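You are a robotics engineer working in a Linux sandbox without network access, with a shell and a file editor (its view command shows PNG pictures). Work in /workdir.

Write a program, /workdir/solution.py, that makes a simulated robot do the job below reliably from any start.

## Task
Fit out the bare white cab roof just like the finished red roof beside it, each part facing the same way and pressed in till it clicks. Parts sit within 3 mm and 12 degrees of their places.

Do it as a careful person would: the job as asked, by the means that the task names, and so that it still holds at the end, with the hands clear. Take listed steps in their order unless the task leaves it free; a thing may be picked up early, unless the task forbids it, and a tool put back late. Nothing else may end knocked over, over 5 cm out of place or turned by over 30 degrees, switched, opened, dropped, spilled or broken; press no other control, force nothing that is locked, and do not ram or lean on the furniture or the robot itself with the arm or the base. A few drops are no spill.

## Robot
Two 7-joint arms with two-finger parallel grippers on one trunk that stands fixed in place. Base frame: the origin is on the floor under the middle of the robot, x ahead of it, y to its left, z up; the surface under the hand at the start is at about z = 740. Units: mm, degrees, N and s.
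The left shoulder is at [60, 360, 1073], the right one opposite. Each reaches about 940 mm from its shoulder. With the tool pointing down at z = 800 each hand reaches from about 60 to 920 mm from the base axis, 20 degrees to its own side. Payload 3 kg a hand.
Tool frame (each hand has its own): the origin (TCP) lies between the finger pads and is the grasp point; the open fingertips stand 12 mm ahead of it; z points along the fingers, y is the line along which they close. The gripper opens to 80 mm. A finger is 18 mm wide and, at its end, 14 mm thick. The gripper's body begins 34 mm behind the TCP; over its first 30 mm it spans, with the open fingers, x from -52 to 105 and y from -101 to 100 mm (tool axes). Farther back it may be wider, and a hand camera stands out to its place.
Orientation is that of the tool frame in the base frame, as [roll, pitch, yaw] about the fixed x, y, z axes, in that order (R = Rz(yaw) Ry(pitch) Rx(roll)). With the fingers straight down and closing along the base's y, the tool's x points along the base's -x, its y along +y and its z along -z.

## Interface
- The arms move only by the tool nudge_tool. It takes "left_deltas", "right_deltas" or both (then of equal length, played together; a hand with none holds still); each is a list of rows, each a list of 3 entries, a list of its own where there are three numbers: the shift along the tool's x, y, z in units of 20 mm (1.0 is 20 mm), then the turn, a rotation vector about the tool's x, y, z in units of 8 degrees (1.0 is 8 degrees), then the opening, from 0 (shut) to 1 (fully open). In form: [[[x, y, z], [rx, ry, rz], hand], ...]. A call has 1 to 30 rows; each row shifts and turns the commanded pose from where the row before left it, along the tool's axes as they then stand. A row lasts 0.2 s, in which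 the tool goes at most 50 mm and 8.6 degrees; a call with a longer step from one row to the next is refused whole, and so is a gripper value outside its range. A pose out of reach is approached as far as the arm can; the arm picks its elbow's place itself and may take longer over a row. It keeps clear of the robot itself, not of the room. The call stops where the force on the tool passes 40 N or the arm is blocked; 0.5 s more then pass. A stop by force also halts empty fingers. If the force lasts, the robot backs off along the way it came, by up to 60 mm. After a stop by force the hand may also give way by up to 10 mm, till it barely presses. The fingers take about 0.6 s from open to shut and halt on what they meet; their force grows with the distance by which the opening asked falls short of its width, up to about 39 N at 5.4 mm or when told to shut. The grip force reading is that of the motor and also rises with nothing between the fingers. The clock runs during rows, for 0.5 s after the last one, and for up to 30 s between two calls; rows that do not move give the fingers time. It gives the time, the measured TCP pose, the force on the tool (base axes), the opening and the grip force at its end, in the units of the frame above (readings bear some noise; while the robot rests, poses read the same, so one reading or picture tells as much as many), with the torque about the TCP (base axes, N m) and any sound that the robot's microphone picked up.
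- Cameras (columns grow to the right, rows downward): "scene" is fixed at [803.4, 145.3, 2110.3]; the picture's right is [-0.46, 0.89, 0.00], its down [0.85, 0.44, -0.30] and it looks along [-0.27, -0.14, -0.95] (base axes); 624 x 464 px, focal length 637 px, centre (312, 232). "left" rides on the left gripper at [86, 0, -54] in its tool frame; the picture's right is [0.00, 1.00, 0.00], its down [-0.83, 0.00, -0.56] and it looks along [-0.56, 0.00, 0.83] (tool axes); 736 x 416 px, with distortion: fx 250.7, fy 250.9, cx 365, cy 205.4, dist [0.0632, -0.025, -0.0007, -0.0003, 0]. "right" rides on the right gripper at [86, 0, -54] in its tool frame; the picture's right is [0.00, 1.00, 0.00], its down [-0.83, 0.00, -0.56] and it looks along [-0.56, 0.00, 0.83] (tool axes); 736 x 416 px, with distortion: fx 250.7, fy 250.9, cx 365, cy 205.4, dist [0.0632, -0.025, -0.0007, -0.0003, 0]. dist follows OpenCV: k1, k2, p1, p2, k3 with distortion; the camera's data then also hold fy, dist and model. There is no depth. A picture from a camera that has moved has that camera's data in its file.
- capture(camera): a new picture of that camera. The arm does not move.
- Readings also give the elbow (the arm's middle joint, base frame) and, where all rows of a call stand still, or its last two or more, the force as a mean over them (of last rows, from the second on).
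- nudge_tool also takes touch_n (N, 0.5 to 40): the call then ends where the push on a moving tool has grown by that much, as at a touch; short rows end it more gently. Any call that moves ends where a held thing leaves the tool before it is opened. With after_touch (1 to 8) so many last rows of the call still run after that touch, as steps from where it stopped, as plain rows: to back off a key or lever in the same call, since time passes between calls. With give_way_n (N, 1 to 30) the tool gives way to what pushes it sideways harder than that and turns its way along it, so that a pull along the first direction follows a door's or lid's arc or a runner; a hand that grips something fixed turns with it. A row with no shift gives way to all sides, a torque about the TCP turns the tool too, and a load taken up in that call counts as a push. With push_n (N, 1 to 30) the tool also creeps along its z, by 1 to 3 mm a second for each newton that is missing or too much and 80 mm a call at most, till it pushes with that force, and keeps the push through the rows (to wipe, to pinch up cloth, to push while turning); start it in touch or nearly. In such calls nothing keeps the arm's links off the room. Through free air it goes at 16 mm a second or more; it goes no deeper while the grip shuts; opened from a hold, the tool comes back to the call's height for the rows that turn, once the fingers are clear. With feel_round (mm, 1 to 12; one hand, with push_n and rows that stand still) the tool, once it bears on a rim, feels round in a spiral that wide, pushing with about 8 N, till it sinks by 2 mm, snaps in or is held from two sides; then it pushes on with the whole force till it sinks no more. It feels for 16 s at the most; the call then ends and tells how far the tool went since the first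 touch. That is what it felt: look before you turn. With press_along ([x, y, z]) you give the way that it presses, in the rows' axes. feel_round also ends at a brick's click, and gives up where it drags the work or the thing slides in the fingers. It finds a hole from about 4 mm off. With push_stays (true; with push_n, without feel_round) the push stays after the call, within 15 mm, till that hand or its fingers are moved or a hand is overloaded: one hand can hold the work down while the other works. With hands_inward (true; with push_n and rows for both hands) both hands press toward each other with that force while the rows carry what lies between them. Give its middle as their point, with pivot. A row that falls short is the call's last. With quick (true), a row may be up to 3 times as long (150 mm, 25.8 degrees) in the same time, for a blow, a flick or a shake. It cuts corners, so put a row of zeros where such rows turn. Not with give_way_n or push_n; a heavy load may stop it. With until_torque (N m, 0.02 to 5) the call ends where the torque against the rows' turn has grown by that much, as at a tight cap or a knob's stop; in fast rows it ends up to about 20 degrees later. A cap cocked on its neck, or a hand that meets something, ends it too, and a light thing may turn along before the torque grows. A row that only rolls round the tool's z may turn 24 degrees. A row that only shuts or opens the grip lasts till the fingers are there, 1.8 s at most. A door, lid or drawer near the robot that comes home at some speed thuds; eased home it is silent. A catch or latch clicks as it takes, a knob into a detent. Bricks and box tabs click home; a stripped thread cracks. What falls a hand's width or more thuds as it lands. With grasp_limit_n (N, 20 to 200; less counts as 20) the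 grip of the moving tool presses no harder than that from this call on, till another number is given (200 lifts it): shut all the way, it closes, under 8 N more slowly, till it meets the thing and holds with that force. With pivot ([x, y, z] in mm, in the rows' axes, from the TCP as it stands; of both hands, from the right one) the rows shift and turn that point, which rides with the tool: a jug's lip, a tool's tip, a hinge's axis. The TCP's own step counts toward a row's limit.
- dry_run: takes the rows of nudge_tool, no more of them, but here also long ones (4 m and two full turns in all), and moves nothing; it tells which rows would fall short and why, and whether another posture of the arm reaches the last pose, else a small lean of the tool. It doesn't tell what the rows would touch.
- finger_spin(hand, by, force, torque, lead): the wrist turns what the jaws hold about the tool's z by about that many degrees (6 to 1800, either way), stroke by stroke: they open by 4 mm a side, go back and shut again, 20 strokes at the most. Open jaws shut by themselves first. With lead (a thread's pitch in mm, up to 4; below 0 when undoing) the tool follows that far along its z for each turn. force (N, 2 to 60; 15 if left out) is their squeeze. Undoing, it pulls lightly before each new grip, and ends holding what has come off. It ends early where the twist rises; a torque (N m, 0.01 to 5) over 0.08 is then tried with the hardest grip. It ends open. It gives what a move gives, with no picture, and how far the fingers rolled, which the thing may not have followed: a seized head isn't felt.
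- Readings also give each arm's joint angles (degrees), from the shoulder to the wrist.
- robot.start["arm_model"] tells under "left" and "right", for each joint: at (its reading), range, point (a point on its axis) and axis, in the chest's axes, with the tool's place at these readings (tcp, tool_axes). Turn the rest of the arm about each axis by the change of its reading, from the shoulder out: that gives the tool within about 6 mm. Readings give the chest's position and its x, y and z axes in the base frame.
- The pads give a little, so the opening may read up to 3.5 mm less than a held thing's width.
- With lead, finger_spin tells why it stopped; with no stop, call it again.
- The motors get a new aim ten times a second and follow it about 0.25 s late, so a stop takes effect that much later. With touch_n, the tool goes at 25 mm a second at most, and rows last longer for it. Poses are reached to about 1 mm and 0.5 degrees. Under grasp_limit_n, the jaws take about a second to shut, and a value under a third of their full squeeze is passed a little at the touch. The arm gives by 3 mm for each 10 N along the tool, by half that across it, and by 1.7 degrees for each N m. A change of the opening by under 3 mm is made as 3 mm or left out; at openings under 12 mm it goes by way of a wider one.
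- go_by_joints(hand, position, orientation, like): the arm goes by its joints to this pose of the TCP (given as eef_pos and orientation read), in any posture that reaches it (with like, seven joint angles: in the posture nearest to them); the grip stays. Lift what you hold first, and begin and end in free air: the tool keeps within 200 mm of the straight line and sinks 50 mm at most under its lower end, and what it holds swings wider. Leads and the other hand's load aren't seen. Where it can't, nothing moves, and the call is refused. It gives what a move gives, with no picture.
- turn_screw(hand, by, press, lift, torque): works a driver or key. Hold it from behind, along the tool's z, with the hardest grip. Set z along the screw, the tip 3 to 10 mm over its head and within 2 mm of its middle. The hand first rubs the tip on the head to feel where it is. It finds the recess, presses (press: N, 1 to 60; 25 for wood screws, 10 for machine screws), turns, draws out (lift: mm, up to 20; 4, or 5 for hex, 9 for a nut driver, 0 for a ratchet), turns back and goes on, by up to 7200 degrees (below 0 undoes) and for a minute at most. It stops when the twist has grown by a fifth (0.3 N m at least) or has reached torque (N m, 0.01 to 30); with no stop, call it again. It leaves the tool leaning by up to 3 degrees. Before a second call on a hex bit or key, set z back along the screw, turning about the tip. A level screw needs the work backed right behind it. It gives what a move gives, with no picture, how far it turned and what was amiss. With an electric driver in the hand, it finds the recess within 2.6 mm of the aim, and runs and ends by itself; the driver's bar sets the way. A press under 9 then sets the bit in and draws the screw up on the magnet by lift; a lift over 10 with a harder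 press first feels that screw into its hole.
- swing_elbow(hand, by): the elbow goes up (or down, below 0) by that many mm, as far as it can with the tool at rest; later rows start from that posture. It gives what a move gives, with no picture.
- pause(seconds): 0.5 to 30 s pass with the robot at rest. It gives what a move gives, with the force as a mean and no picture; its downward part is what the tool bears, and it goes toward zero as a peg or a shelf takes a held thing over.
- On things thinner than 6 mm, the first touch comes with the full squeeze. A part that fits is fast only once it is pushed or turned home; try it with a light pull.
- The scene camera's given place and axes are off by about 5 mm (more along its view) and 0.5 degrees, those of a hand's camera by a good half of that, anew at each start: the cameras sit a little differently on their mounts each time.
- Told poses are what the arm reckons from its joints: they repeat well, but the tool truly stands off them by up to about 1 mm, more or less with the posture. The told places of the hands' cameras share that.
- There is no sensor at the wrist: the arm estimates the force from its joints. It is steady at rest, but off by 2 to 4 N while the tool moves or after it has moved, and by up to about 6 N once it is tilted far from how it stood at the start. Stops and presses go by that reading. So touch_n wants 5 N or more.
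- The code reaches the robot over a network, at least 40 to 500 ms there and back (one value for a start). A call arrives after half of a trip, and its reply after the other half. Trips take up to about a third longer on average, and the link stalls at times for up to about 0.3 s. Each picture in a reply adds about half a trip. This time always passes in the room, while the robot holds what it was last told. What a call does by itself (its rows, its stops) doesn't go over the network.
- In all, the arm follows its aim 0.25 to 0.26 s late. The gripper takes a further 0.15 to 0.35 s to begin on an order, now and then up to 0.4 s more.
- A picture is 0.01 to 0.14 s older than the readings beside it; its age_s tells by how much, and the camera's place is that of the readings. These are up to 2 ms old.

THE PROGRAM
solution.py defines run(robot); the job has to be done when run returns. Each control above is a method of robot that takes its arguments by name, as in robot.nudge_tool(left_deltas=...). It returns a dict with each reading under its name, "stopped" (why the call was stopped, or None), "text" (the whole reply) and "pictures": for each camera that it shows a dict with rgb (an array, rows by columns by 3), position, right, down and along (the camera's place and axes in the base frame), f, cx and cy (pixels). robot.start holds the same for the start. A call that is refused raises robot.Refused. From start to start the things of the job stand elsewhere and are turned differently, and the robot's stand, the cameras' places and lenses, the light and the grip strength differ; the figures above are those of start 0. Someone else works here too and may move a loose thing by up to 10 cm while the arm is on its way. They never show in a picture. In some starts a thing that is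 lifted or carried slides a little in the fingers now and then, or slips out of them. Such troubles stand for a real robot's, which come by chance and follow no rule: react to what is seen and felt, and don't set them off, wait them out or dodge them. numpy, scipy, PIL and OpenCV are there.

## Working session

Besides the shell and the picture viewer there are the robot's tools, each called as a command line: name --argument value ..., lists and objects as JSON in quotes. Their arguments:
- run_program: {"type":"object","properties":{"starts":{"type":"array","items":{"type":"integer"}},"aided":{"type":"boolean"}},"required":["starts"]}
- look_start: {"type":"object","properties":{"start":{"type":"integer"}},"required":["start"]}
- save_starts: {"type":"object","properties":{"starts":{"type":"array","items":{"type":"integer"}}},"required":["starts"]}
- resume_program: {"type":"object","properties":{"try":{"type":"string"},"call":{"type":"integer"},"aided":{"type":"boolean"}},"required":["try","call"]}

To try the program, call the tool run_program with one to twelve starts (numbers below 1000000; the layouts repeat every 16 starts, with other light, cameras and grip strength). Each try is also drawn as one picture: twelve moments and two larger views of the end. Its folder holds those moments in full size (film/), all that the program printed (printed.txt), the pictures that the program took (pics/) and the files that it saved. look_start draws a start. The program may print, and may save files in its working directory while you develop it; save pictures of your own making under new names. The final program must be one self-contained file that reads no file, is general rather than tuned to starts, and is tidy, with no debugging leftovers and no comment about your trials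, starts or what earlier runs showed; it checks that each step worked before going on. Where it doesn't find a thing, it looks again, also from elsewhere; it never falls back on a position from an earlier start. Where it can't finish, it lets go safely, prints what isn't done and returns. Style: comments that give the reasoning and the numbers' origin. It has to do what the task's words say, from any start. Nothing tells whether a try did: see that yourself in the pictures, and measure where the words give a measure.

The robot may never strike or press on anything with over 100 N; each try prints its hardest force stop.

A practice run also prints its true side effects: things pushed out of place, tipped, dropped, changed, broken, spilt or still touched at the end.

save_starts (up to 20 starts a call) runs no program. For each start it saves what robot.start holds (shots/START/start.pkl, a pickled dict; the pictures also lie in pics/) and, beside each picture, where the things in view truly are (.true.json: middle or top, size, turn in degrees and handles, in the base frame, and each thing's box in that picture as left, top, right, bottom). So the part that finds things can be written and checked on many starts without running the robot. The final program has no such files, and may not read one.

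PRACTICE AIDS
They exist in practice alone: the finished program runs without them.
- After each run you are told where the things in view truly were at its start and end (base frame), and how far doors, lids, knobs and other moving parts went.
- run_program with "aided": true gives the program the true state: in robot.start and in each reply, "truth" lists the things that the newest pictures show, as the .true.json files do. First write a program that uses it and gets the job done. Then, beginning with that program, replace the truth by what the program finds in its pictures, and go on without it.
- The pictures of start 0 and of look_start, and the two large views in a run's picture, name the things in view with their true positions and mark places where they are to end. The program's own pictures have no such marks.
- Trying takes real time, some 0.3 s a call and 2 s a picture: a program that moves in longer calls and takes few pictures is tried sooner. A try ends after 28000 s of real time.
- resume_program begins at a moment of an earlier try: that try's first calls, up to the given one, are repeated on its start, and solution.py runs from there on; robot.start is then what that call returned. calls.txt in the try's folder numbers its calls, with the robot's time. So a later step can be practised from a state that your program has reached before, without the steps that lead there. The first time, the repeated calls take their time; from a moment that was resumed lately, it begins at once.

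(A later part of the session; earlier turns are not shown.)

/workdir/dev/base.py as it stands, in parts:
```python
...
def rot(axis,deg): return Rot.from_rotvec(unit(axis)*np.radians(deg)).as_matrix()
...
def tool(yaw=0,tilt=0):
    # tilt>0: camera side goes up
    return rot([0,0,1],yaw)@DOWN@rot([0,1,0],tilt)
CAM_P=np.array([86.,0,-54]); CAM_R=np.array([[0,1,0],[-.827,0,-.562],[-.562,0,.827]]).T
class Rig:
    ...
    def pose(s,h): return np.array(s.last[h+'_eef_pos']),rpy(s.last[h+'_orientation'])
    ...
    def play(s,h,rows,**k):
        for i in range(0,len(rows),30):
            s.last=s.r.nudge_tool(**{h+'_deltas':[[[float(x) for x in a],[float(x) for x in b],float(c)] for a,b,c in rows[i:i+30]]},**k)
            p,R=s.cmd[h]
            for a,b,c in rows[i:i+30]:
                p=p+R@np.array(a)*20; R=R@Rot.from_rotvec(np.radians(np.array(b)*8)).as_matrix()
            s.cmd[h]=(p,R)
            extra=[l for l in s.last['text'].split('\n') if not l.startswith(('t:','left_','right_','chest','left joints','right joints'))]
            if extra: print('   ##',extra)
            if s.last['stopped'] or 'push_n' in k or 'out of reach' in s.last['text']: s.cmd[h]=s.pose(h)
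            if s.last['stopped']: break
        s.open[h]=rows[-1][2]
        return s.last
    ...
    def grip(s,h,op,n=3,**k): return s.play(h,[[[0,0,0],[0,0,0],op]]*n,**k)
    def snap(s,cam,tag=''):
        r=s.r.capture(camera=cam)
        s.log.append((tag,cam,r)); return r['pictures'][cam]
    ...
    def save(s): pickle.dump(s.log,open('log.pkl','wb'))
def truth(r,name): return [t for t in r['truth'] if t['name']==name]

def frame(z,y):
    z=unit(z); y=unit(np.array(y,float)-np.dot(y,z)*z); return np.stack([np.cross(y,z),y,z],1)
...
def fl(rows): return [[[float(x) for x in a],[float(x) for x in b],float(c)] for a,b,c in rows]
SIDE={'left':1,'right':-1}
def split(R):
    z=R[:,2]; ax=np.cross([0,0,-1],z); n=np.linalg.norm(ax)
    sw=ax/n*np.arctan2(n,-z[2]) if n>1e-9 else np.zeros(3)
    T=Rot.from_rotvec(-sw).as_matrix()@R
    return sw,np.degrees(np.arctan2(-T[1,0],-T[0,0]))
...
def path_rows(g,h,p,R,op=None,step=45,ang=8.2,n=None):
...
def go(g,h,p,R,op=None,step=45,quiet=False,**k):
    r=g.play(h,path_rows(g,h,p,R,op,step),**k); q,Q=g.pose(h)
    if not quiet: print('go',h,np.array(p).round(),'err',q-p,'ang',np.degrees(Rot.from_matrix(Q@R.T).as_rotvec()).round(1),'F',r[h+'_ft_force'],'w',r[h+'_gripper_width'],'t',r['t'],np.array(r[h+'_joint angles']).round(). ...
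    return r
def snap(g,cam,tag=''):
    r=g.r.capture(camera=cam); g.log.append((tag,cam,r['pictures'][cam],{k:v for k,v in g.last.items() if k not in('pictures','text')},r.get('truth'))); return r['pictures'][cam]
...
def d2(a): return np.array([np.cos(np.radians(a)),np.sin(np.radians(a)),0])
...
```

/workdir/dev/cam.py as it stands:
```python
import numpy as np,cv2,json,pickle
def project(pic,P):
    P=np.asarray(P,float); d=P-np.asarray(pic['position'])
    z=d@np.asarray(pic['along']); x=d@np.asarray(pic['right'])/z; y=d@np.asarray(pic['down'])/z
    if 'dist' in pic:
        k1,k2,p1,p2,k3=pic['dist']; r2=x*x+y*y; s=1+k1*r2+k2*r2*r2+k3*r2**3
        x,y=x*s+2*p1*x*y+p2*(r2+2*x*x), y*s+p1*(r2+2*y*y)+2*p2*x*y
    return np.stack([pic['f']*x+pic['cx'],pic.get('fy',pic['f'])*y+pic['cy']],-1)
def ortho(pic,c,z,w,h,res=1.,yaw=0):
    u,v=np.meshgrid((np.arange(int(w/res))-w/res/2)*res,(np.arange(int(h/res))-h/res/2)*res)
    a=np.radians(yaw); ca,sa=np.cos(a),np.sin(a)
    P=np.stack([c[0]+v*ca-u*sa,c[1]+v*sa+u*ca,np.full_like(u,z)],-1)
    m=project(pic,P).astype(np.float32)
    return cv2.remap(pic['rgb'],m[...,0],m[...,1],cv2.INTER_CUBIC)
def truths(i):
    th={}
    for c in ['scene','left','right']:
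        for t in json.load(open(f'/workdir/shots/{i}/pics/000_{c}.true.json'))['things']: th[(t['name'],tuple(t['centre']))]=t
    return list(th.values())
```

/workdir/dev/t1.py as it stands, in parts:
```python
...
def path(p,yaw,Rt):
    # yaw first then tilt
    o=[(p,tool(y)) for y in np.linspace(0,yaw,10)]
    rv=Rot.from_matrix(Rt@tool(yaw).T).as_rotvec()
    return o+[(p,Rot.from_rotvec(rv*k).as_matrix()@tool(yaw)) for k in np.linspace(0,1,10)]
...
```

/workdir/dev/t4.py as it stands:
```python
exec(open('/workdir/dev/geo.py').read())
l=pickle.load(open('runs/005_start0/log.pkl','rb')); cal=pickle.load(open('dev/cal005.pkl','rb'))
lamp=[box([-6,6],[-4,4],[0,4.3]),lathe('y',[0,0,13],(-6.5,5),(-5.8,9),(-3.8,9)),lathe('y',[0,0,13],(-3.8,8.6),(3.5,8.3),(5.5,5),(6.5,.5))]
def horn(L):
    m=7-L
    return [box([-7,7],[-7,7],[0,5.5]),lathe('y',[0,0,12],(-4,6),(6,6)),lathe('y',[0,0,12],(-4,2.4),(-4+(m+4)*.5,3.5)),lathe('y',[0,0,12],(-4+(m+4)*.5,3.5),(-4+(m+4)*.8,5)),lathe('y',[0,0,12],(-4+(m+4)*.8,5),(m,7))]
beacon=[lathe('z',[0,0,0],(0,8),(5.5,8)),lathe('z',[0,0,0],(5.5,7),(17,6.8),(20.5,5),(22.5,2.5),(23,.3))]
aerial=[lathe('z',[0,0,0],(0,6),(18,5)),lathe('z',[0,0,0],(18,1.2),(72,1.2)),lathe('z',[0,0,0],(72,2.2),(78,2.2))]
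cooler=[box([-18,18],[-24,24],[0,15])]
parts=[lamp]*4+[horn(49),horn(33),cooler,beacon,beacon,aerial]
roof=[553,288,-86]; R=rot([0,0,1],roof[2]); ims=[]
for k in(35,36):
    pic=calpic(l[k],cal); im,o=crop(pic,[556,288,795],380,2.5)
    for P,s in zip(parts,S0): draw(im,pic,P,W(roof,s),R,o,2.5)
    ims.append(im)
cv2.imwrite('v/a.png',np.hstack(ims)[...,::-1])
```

View /workdir/v/a.png

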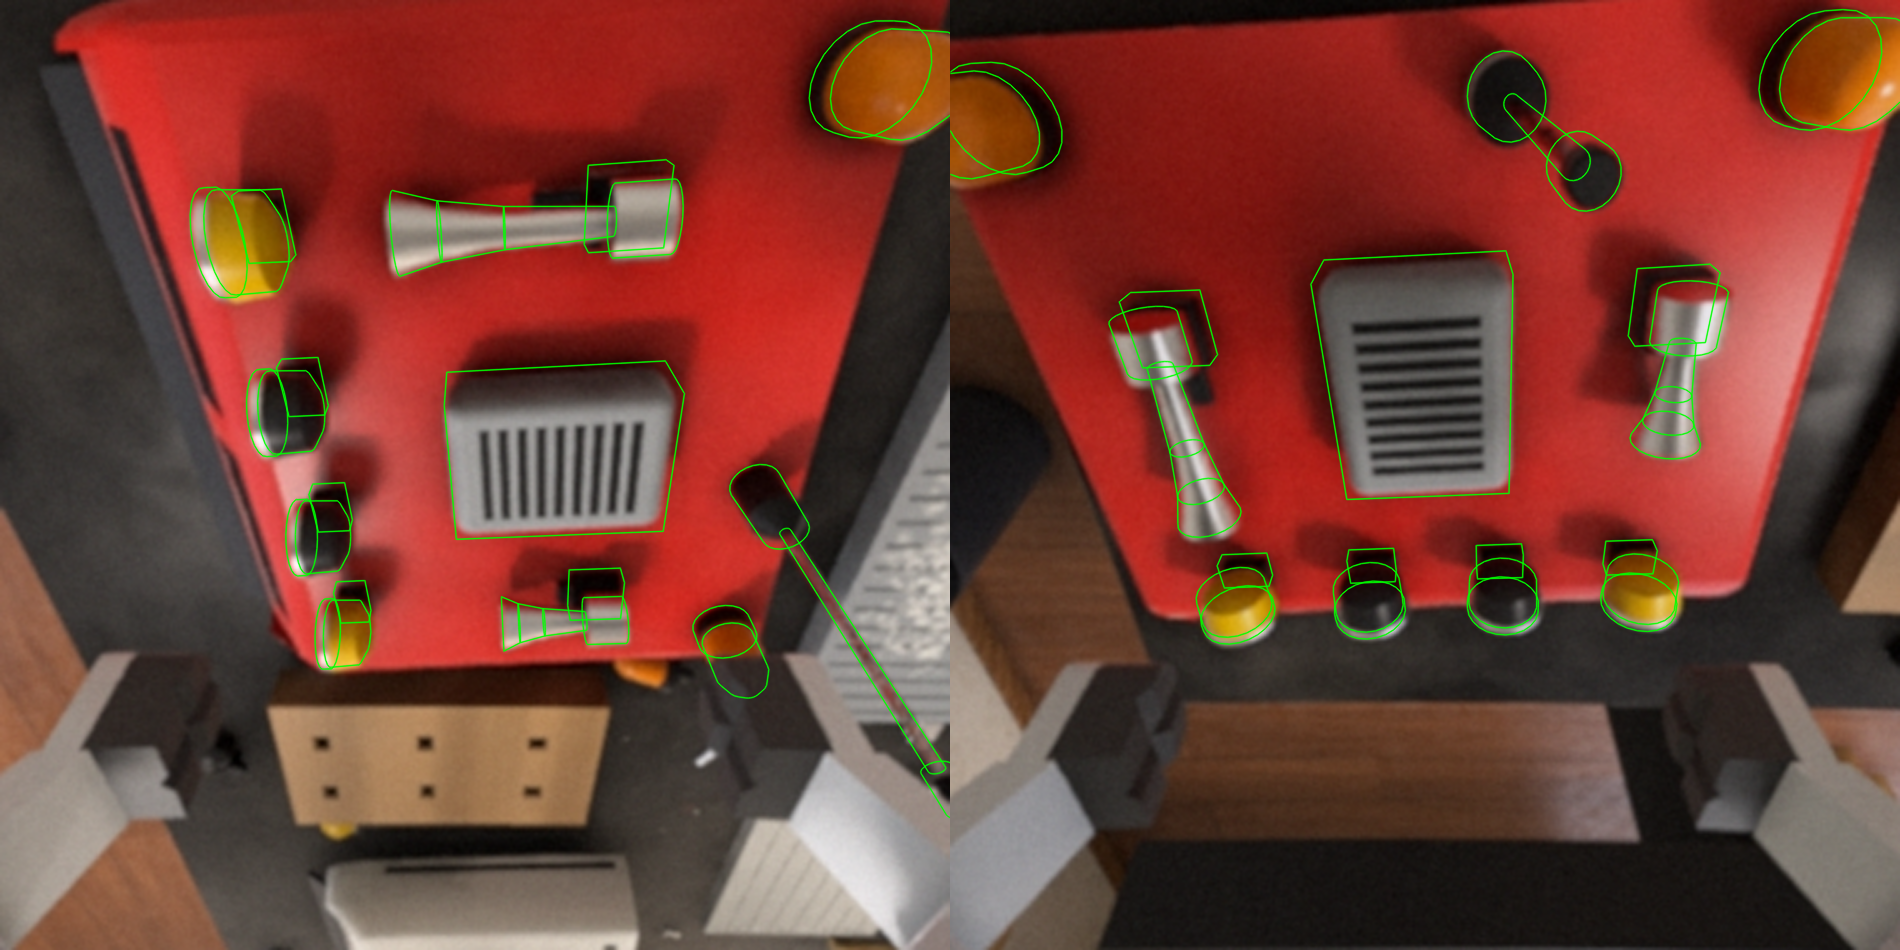

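```bash
cd /workdir
cat >> dev/base.py <<'EOF'
Q=dict(quiet=True)
def exact(g,h,p,R,**k):
    go(g,h,p,R,quiet=True,**k); g.last=g.r.pause(seconds=.5)
def short(g,h,tag):
    r=g.last; print(tag,r[h+'_eef_pos'],'F',r[h+'_ft_force'],'w',r[h+'_gripper_width'],r[h+'_grasp_force'],'t',r['t'])
def tr(g,name,near):
    t=min(truth(g.last,name),key=lambda t:np.linalg.norm(np.array(t['centre'])-near),default=None)
    if t: print('   truth',name,t['centre'],t.get('yaw'),t.get('tilt'))
EOF
cat > dev/e5.py <<'EOF'
def run(robot):
    g=Rig(robot); roof=np.array([556,-79,780.]); RR=rot([0,0,1],-87)
    park={'left':[450,380,1000],'right':[450,-380,1000]}
    for h in('left','right'): go(g,h,park[h],tool(),**Q)
    def job(A,B,name,seat,pegdir,hz,zB,opB,sg,sock,yawB,off,feel,opA=.3):
        s=SIDE[A]
        p=np.array([seat[0],seat[1],753.5])+11*d2(pegdir); R=tool(pegdir-180)
        go(g,A,[p[0],p[1],900],R,op=opA,**Q); go(g,A,p+[0,0,20],R,**Q); go(g,A,p,R,step=10,**Q); snap(g,A,'prepick'); g.grip(A,0,1); short(g,A,'pick')
        go(g,A,[p[0],p[1],930],R,**Q); snap(g,A,'picked')
        tb=np.radians(40); z_B=np.array([0,s*np.sin(tb),-np.cos(tb)]); zA=np.array([0,-s*np.cos(tb),-np.sin(tb)])
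        RA=np.stack([z_B,np.cross(zA,z_B),zA],1); H=np.array([520,0,930.])
        go(g,A,H,RA); RB=frame(z_B,sg*zA); pB=H+RA@[-11-zB,0,13.5-hz]
        go(g,B,pB-70*z_B,RB,op=opB); snap(g,B,'far'); snap(g,A,'farA')
        go(g,B,pB-25*z_B,RB,step=20,**Q); snap(g,B,'near')
        go(g,B,pB,RB,step=8); snap(g,B,'at'); snap(g,A,'atA'); snap(g,'scene')
        g.grip(B,0,1); short(g,B,'B shut'); short(g,A,'A');
        g.grip(A,.25,2); short(g,B,'A open'); go(g,B,pB-40*z_B,RB,step=15,**Q); snap(g,A,'afterA'); snap(g,B,'afterB')
        go(g,A,park[A],tool(0),**Q)
        t=roof+RR@[sock[0],sock[1],0]; R=tool(yawB); t=t+R@[off[0],off[1],0]
        go(g,B,t+[0,0,110],R,**Q); exact(g,B,t+[0,0,zB+11],R); short(g,B,'hover'); snap(g,B,'hover'); print(t+[0,0,zB]); tr(g,name,t)
        g.play(B,[[[0,0,.25],[0,0,0],0]]*3,touch_n=6); short(g,B,'touch')
        if feel:
            g.play(B,[[[0,0,0],[0,0,0],0]]*3,push_n=25,feel_round=4); short(g,B,'feel')
        else:
            g.play(B,[[[0,0,0],[0,0,0],0]]*10,push_n=25); short(g,B,'push')
        snap(g,B,'in'); tr(g,name,t)
        g.grip(B,opB,2); go(g,B,t+[0,0,130],R,**Q); snap(g,B,'done'); tr(g,name,t); tr(g,'bare cab roof',t)
        go(g,B,park[B],tool(0),**Q)
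    job('left','right','spot lamp',np.array([436,49,0])+7*d2(61),61,6.7,16,.35,1,(51,-34.5),93,(0,0),False)
    job('right','left','spot lamp',np.array([432,-131,0])+7*d2(253),253,6.7,16,.35,-1,(17,-34.5),-87,(2.5,1.5),True,.2)
    g.save()
EOF
cat dev/base.py dev/e5.py > solution.py
```

```text
(no output)
```

run_program --starts '[0]' --aided true

```text
start 0: the program ran to its end; ended at 119 s after 70 calls; force stops 1, the hardest at 40 N; side effects: none; picture: runs/006_start0/film.png
truly, at the start (base frame, mm): bare cab roof middle [556.0, -79.0, 760.0], turned -87.0 degrees; spot lamp middle [436.0, 49.0, 746.0], turned -29.0 degrees; spot lamp middle [432.0, -131.0, 746.0], turned 163.0 degrees; spot lamp middle [446.0, 101.0, 746.0], turned -154.0 degrees; spot lamp middle [497.0, 46.0, 746.0], turned -103.0 degrees; long air horn middle [630.0, -315.0, 747.0], turned 84.0 degrees; short air horn middle [426.0, -177.0, 747.0], turned -51.0 degrees; beacon middle [584.0, 93.0, 765.0], turned -168.0 degrees; beacon middle [627.0, 163.0, 748.0], turned 95.0 degrees; roof cooler middle [640.0, -213.0, 751.0], turned 69.0 degrees; aerial middle [577.0, -261.0, 793.0], turned -89.0 degrees; lamp block middle [545.0, 108.0, 749.0], turned -90.0 degrees; horn block middle [536.0, -234.0, 749.0], turned -89.0 degrees; finished cab roof middle [553.0, 288.0, 799.0], turned -86.0 degrees; loading ramp middle [720.0, 227.0, 746.0], turned -90.0 degrees; spare floor panel middle [745.0, 0.0, 744.0], turned -90.0 degrees
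truly, at the end (base frame, mm): bare cab roof middle [556.0, -79.0, 760.0], turned -87.0 degrees; spot lamp middle [524.0, -131.0, 787.0], turned -87.0 degrees; spot lamp middle [523.0, -97.0, 787.0], turned -87.0 degrees; spot lamp middle [446.0, 101.0, 746.0], turned -154.0 degrees; spot lamp middle [497.0, 46.0, 746.0], turned -103.0 degrees; long air horn middle [630.0, -315.0, 747.0], turned 84.0 degrees; short air horn middle [429.0, -183.0, 747.0], turned -46.0 degrees; beacon middle [584.0, 93.0, 765.0], turned -168.0 degrees; beacon middle [627.0, 163.0, 748.0], turned 95.0 degrees; roof cooler middle [640.0, -213.0, 751.0], turned 69.0 degrees; aerial middle [577.0, -261.0, 793.0], turned -89.0 degrees; finished cab roof middle [553.0, 288.0, 799.0], turned -86.0 degrees; horn block middle [536.0, -234.0, 749.0], turned -89.0 degrees; model skip middle [730.0, -445.0, 763.0], turned 0.0 degrees; lamp block middle [545.0, 108.0, 749.0], turned -90.0 degrees; loading ramp middle [720.0, 227.0, 746.0], turned -90.0 degrees
, 760.0] -87.0 0
   ## ['stops so far: 1, the hardest at 40 N', 'stopped in row 3 (right hand): the force on the tool passed its limit at 40 N (the readings are from after the stop); the commanded pose is now the measured one']
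   ## ['stops so far: 1, the hardest at 40 N']
pick [426.4, -149.8, 752.1] F [0.4, 0.5, 0.4] w 6.0 38.7 t 68.9
   ## ['stops so far: 1, the hardest at 40 N']
   ## ['stops so far: 1, the hardest at 40 N']
go right [520.   0. 930.] err [0.4 0.1 0.4] ang [-0.1 -0.2 -0.1] F [0.5, -0.6, -0.8] w 6.0 t 74.0 [  72   19  -43  128   91   52 -128]
   ## ['stops so far: 1, the hardest at 40 N']
go left [ 520.   68. 1000.] err [-0.9  -0.36 -1.14] ang [ 0.1 -0.3 -0.1] F [-1.5, -1.0, 3.0] w 28.1 t 79.6 [  36    1  -10  134   59   42 -199]
   ## ['stops so far: 1, the hardest at 40 N']
   ## ['stops so far: 1, the hardest at 40 N']
go left [520.  23. 946.] err [-0.9  -0.26 -1.31] ang [ 0.1 -0.2  0. ] F [-0.4, -0.3, 3.1] w 28.1 t 85.0 [  38   10   -7  130   68   37 -204]
   ## ['stops so far: 1, the hardest at 40 N']
B shut [519.2, 22.5, 945.5] F [-0.5, -1.3, 3.9] w 12.2 39.0 t 88.5
A [520.1, 0.4, 929.8] F [1.5, 0.0, -2.3] w 6.0 38.8 t 88.5
   ## ['stops so far: 1, the hardest at 40 N']
A open [519.1, 22.6, 944.9] F [-0.6, -0.1, 2.1] w 12.2 39.0 t 90.1
   ## ['stops so far: 1, the hardest at 40 N']
   ## ['stops so far: 1, the hardest at 40 N']
   ## ['stops so far: 1, the hardest at 40 N']
   ## ['stops so far: 1, the hardest at 40 N']
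hover [522.9, -95.1, 805.6] F [-1.6, -2.4, 2.2] w 12.2 38.8 t 103.1
[523.8  -95.21 796.  ]
   truth spot lamp [524.0, -95.0, 799.0] -87.0 3
   ## ['stops so far: 1, the hardest at 40 N', "stopped in row 3 (left hand): the force on the tool changed by as much as was asked; the commanded pose now lies on the row's line, as far along as the tool got"]
touch [523.3, -95.0, 801.5] F [-1.1, -2.8, 2.1] w 12.2 38.4 t 105.3
   ## ['the left tool went since the first touch: [-1.4, -2.3, -8.1]', 'heard: snap', 'stops so far: 1, the hardest at 40 N', 'stopped in row 3 (left hand): it sank and bears again, or is held from two sides; the commanded pose is now the measured one']
feel [522.1, -97.9, 793.5] F [0.7, -1.7, 3.8] w 12.2 39.2 t 110.8
   truth spot lamp [523.0, -98.0, 787.0] -87.0 2
   ## ['stops so far: 1, the hardest at 40 N']
   ## ['stops so far: 1, the hardest at 40 N']
   truth spot lamp [523.0, -97.0, 787.0] -87.0 0
   truth bare cab roof [556.0, -79.0, 760.0] -87.0 0
   ## ['stops so far: 1, the hardest at 40 N']
```

```bash
cd /workdir; sed -i "s/'left joints','right joints'))/'left joints','right joints','stops so far'))/" dev/base.py; head -22 runs/006_start0/printed.txt | cut -c1-260; python3 -c "
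import sys;sys.path.insert(0,'dev')
from cam import *
l=pickle.load(open('runs/006_start0/log.pkl','rb'))
print([(i,x[0]) for i,x in enumerate(l)])
ims=[]
for k in (0,2,3,4,5,6,8,9,10,11,13,23):
    p=l[k][2]; im=cv2.resize(p['rgb'][170:400,250:480],None,fx=1.8,fy=1.8,interpolation=cv2.INTER_CUBIC); cv2.putText(im,l[k][0],(3,14),0,.5,(0,255,0)); ims.append(im)
cv2.imwrite('v/a.png',np.vstack([np.hstack(ims[k*4:k*4+4]) for k in range(3)])[...,::-1])
"
```

```text
pick [444.8, 64.8, 752.8] F [-0.5, -2.6, 1.2] w 6.0 39.1 t 13.2
go left [520.   0. 930.] err [ 1.   0.4 -0.4] ang [-0.2 -0.1 -0.1] F [-0.6, -1.9, 0.5] w 6.0 t 18.1 [  21   14   10  128   82   39 -128]
go right [ 520.  -68. 1000.] err [ 0.   -0.44  0.06] ang [ 0.  -0.1  0.2] F [2.6, -0.4, -0.5] w 27.8 t 23.7 [  45    1  -20  134   59   43 -199]
go right [520. -23. 946.] err [-0.5  -0.24  0.09] ang [0. 0. 0.] F [2.3, -0.3, 1.1] w 27.8 t 29.1 [  47   10  -16  130   70   39 -205]
B shut [519.6, -22.7, 946.1] F [2.2, -0.1, 1.3] w 12.2 39.3 t 32.7
A [520.1, 0.6, 929.2] F [-0.2, -3.0, 0.0] w 6.0 39.0 t 32.7
A open [519.6, -22.6, 945.9] F [2.5, -0.5, 0.8] w 12.2 39.2 t 34.5
hover [523.6, -132.5, 806.6] F [0.8, 0.9, 0.0] w 12.2 38.9 t 47.2
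[ 524.22 -131.74  796.  ]
   truth spot lamp [524.0, -133.0, 797.0] -87.0 2
   ## ["stopped in row 3 (right hand): the force on the tool changed by as much as was asked; the commanded pose now lies on the row's line, as far along as the tool got"]
touch [524.2, -132.1, 803.4] F [1.3, 0.5, 0.0] w 12.2 39.3 t 49.3
   ## ['heard: snap']
push [524.5, -130.8, 795.8] F [-5.1, -1.7, 23.5] w 12.2 39.5 t 52.3
   truth spot lamp [525.0, -132.0, 787.0] -87.0 1
   truth spot lamp [525.0, -132.0, 787.0] -87.0 0
   truth bare cab roof [556.0, -79.0, 760.0] -87.0 0
   ## ['stops so far: 1, the hardest at 40 N', 'stopped in row 3 (right hand): the force on the tool passed its limit at 40 N (the readings are from after the stop); the commanded pose is now the measured one']
   ## ['stops so far: 1, the hardest at 40 N']
pick [426.4, -149.8, 752.1] F [0.4, 0.5, 0.4] w 6.0 38.7 t 68.9
   ## ['stops so far: 1, the hardest at 40 N']
   ## ['stops so far: 1, the hardest at 40 N']
[(0, 'prepick'), (1, 'picked'), (2, 'far'), (3, 'farA'), (4, 'near'), (5, 'at'), (6, 'atA'), (7, ''), (8, 'afterA'), (9, 'afterB'), (10, 'hover'), (11, 'in'), (12, 'done'), (13, 'prepick'), (14, 'picked'), (15, 'far'), (16, 'farA'), (17, 'near'), (18, 'at'), (19, 'atA'), (20, ''), (21, 'afterA'), (22, 'afterB'), (23, 'hover'), (24, 'in'), (25, 'done')]
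```

View /workdir/v/a.png

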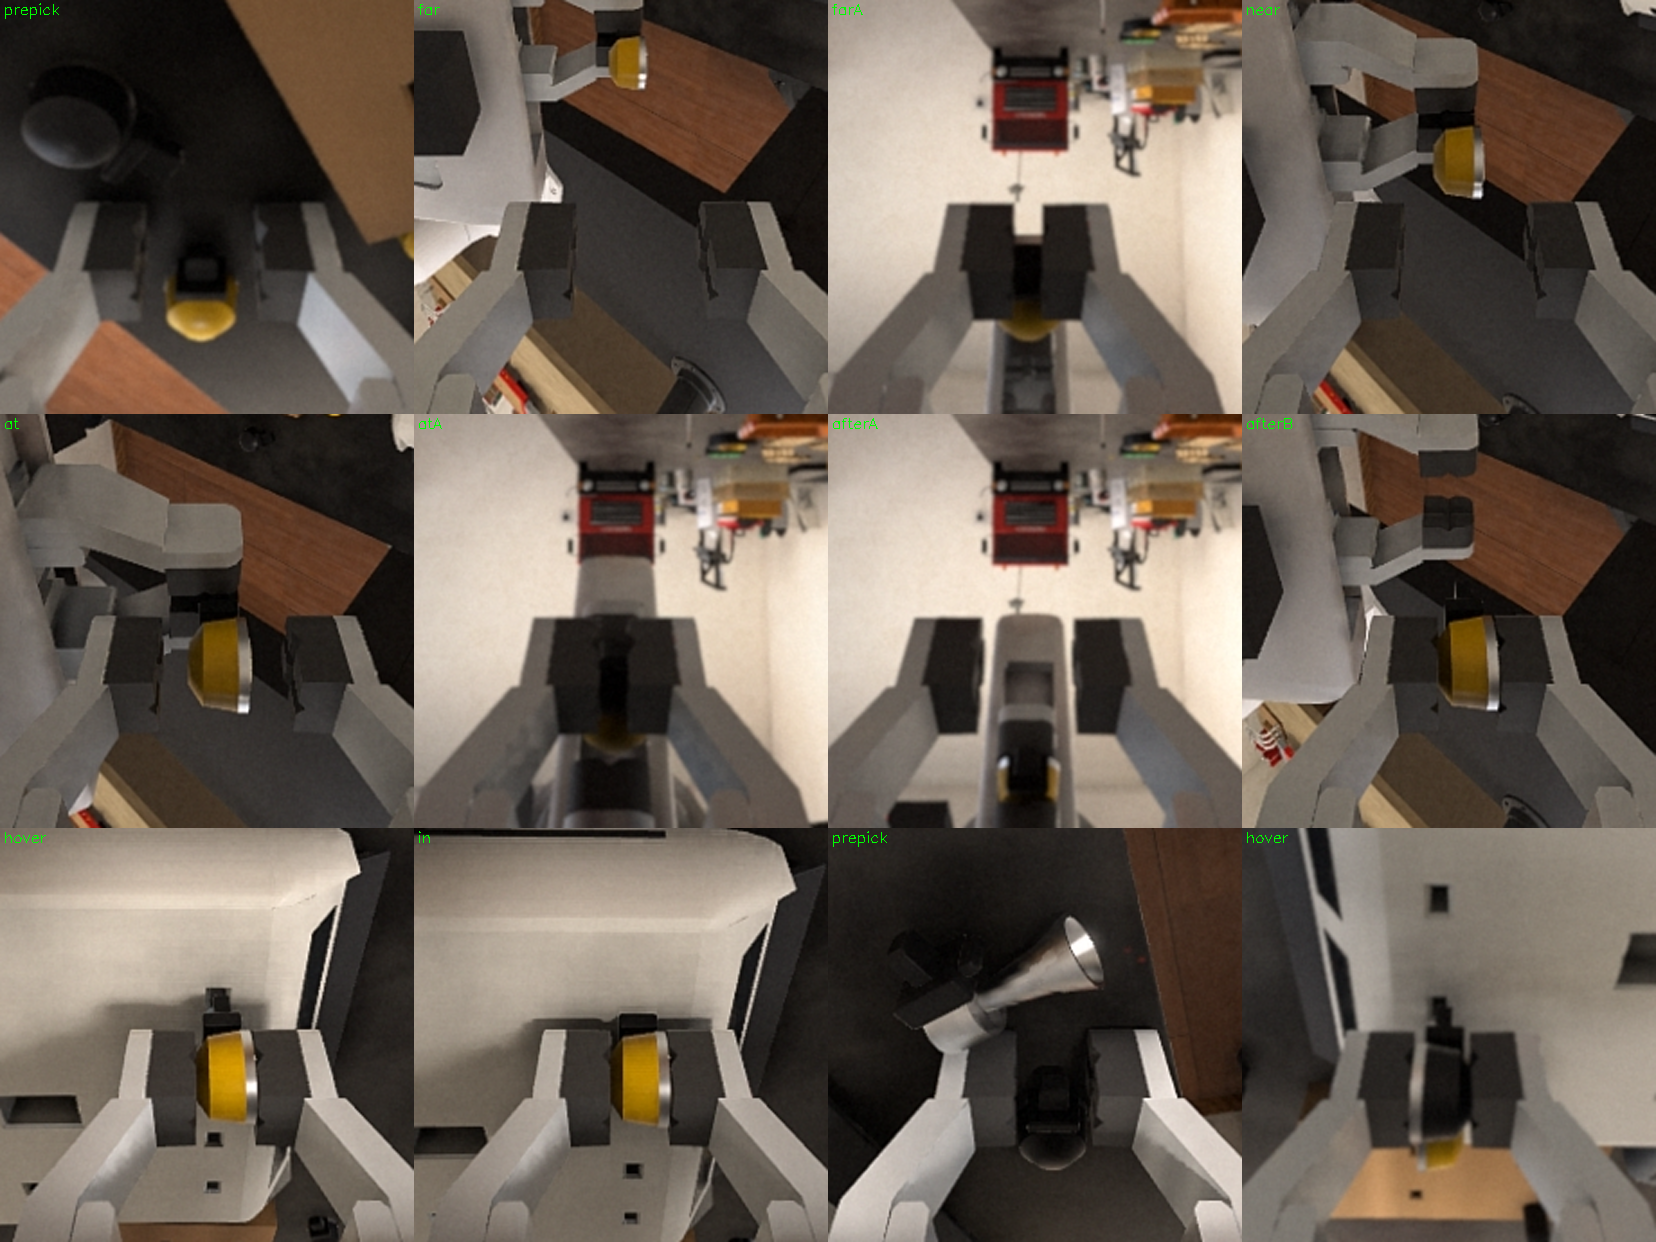

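```bash
cd /workdir
cat >> dev/base.py <<'EOF'
def both(g,goals,op=None):
    n=max(len(path_rows(g,h,*goals[h])) for h in goals)
    rows={h:path_rows(g,h,*goals[h],op=op,n=n) for h in goals}; n=max(len(r) for r in rows.values())
    for h in rows: rows[h]+= [[[0,0,0],[0,0,0],rows[h][-1][2]]]*(n+2-len(rows[h])); g.open[h]=rows[h][-1][2]
    for i in range(0,n+2,30):
        g.last=g.r.nudge_tool(**{h+'_deltas':fl(rows[h][i:i+30]) for h in rows})
        if g.last['stopped'] or 'out of reach' in g.last['text']: print('!!',g.last['stopped'],[l for l in g.last['text'].split('\n') if 'reach' in l]); break
    for h in goals:
        g.cmd[h]=(np.array(goals[h][0],float),goals[h][1])
        if np.linalg.norm(g.pose(h)[0]-goals[h][0])>3: g.cmd[h]=g.pose(h)
def camat(c,R): return (np.array(c,float)-R@CAM_P,R)
EOF
cat > dev/e6.py <<'EOF'
def run(robot):
    g=Rig(robot); T={}
    def note():
        for t in g.log[-1][4]: T[(t['name'],tuple(t['centre']))]=t
    for t in robot.start['truth']: T[(t['name'],tuple(t['centre']))]=t
    both(g,{h:camat([490,230*SIDE[h],1090],tool(0,20)) for h in SIDE},op=0)
    for h in SIDE: snap(g,h,'over'); note()
    c=np.array([t for t in T.values() if t['name']=='bare cab roof'][0]['centre']); c[2]=780
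    for dx,tilt,cols in((-110,25,(0,1,2)),(30,8,(2,1,0))):
        for k in cols:
            both(g,{'left':camat([c[0]+dx,c[1]+90+130*k,980],tool(0,tilt)),'right':camat([c[0]+dx,c[1]-300+130*k,980],tool(0,tilt))})
            for h in SIDE: snap(g,h,'survey'); note()
    park={'left':([400,470,1000],tool()),'right':([400,-470,1000],tool())}
    both(g,park)
    parts=[t for t in T.values() if any(n in t['name'] for n in('spot lamp','air horn','beacon','cooler','aerial'))]
    red=[t for t in T.values() if t['name']=='finished cab roof'][0]
    tall=[(np.array(red['centre'])+rot([0,0,1],red['yaw'])@[17,71,0],150)]+[(np.array(t['centre']),70) for t in parts if t['name']=='aerial']
    for h in SIDE:
        s=SIDE[h]
        for yaw,tilt in((0,10),(-90*s,20),(-180*s,25),(-90*s,0)):
            R=tool(yaw,tilt); both(g,{h:camat(c-rot([0,0,1],yaw)@[1,0,0]*(50 if tilt>5 else 110)+[0,0,185 if tilt>5 else 150],R)}); snap(g,h,'cal')
        mine=sorted([t for t in parts if (t['centre'][1]>c[1]-20)==(h=='left')],key=lambda t:t['centre'][1])
        for yaw in(-90*s,0):
            for t in mine:
                p=np.array(t['centre']); R=tool(yaw); p=p+rot([0,0,1],yaw)@[35,0,0]
                z=875 if any(np.linalg.norm((p-a)[:2])<r for a,r in tall) else 822
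                both(g,{h:([p[0],p[1],880],R)}) if z<875 else None
                both(g,{h:([p[0],p[1],z],R)}); snap(g,h,'close %s %d %d'%(t['name'],*t['centre'][:2]))
                if z<875: go(g,h,[p[0],p[1],880],R,**Q)
            mine=mine[::-1]
        both(g,park)
    g.save(); pickle.dump(list(T.values()),open('truth.pkl','wb'))
EOF
cat dev/base.py dev/e6.py > solution.py
```

```text
(no output)
```

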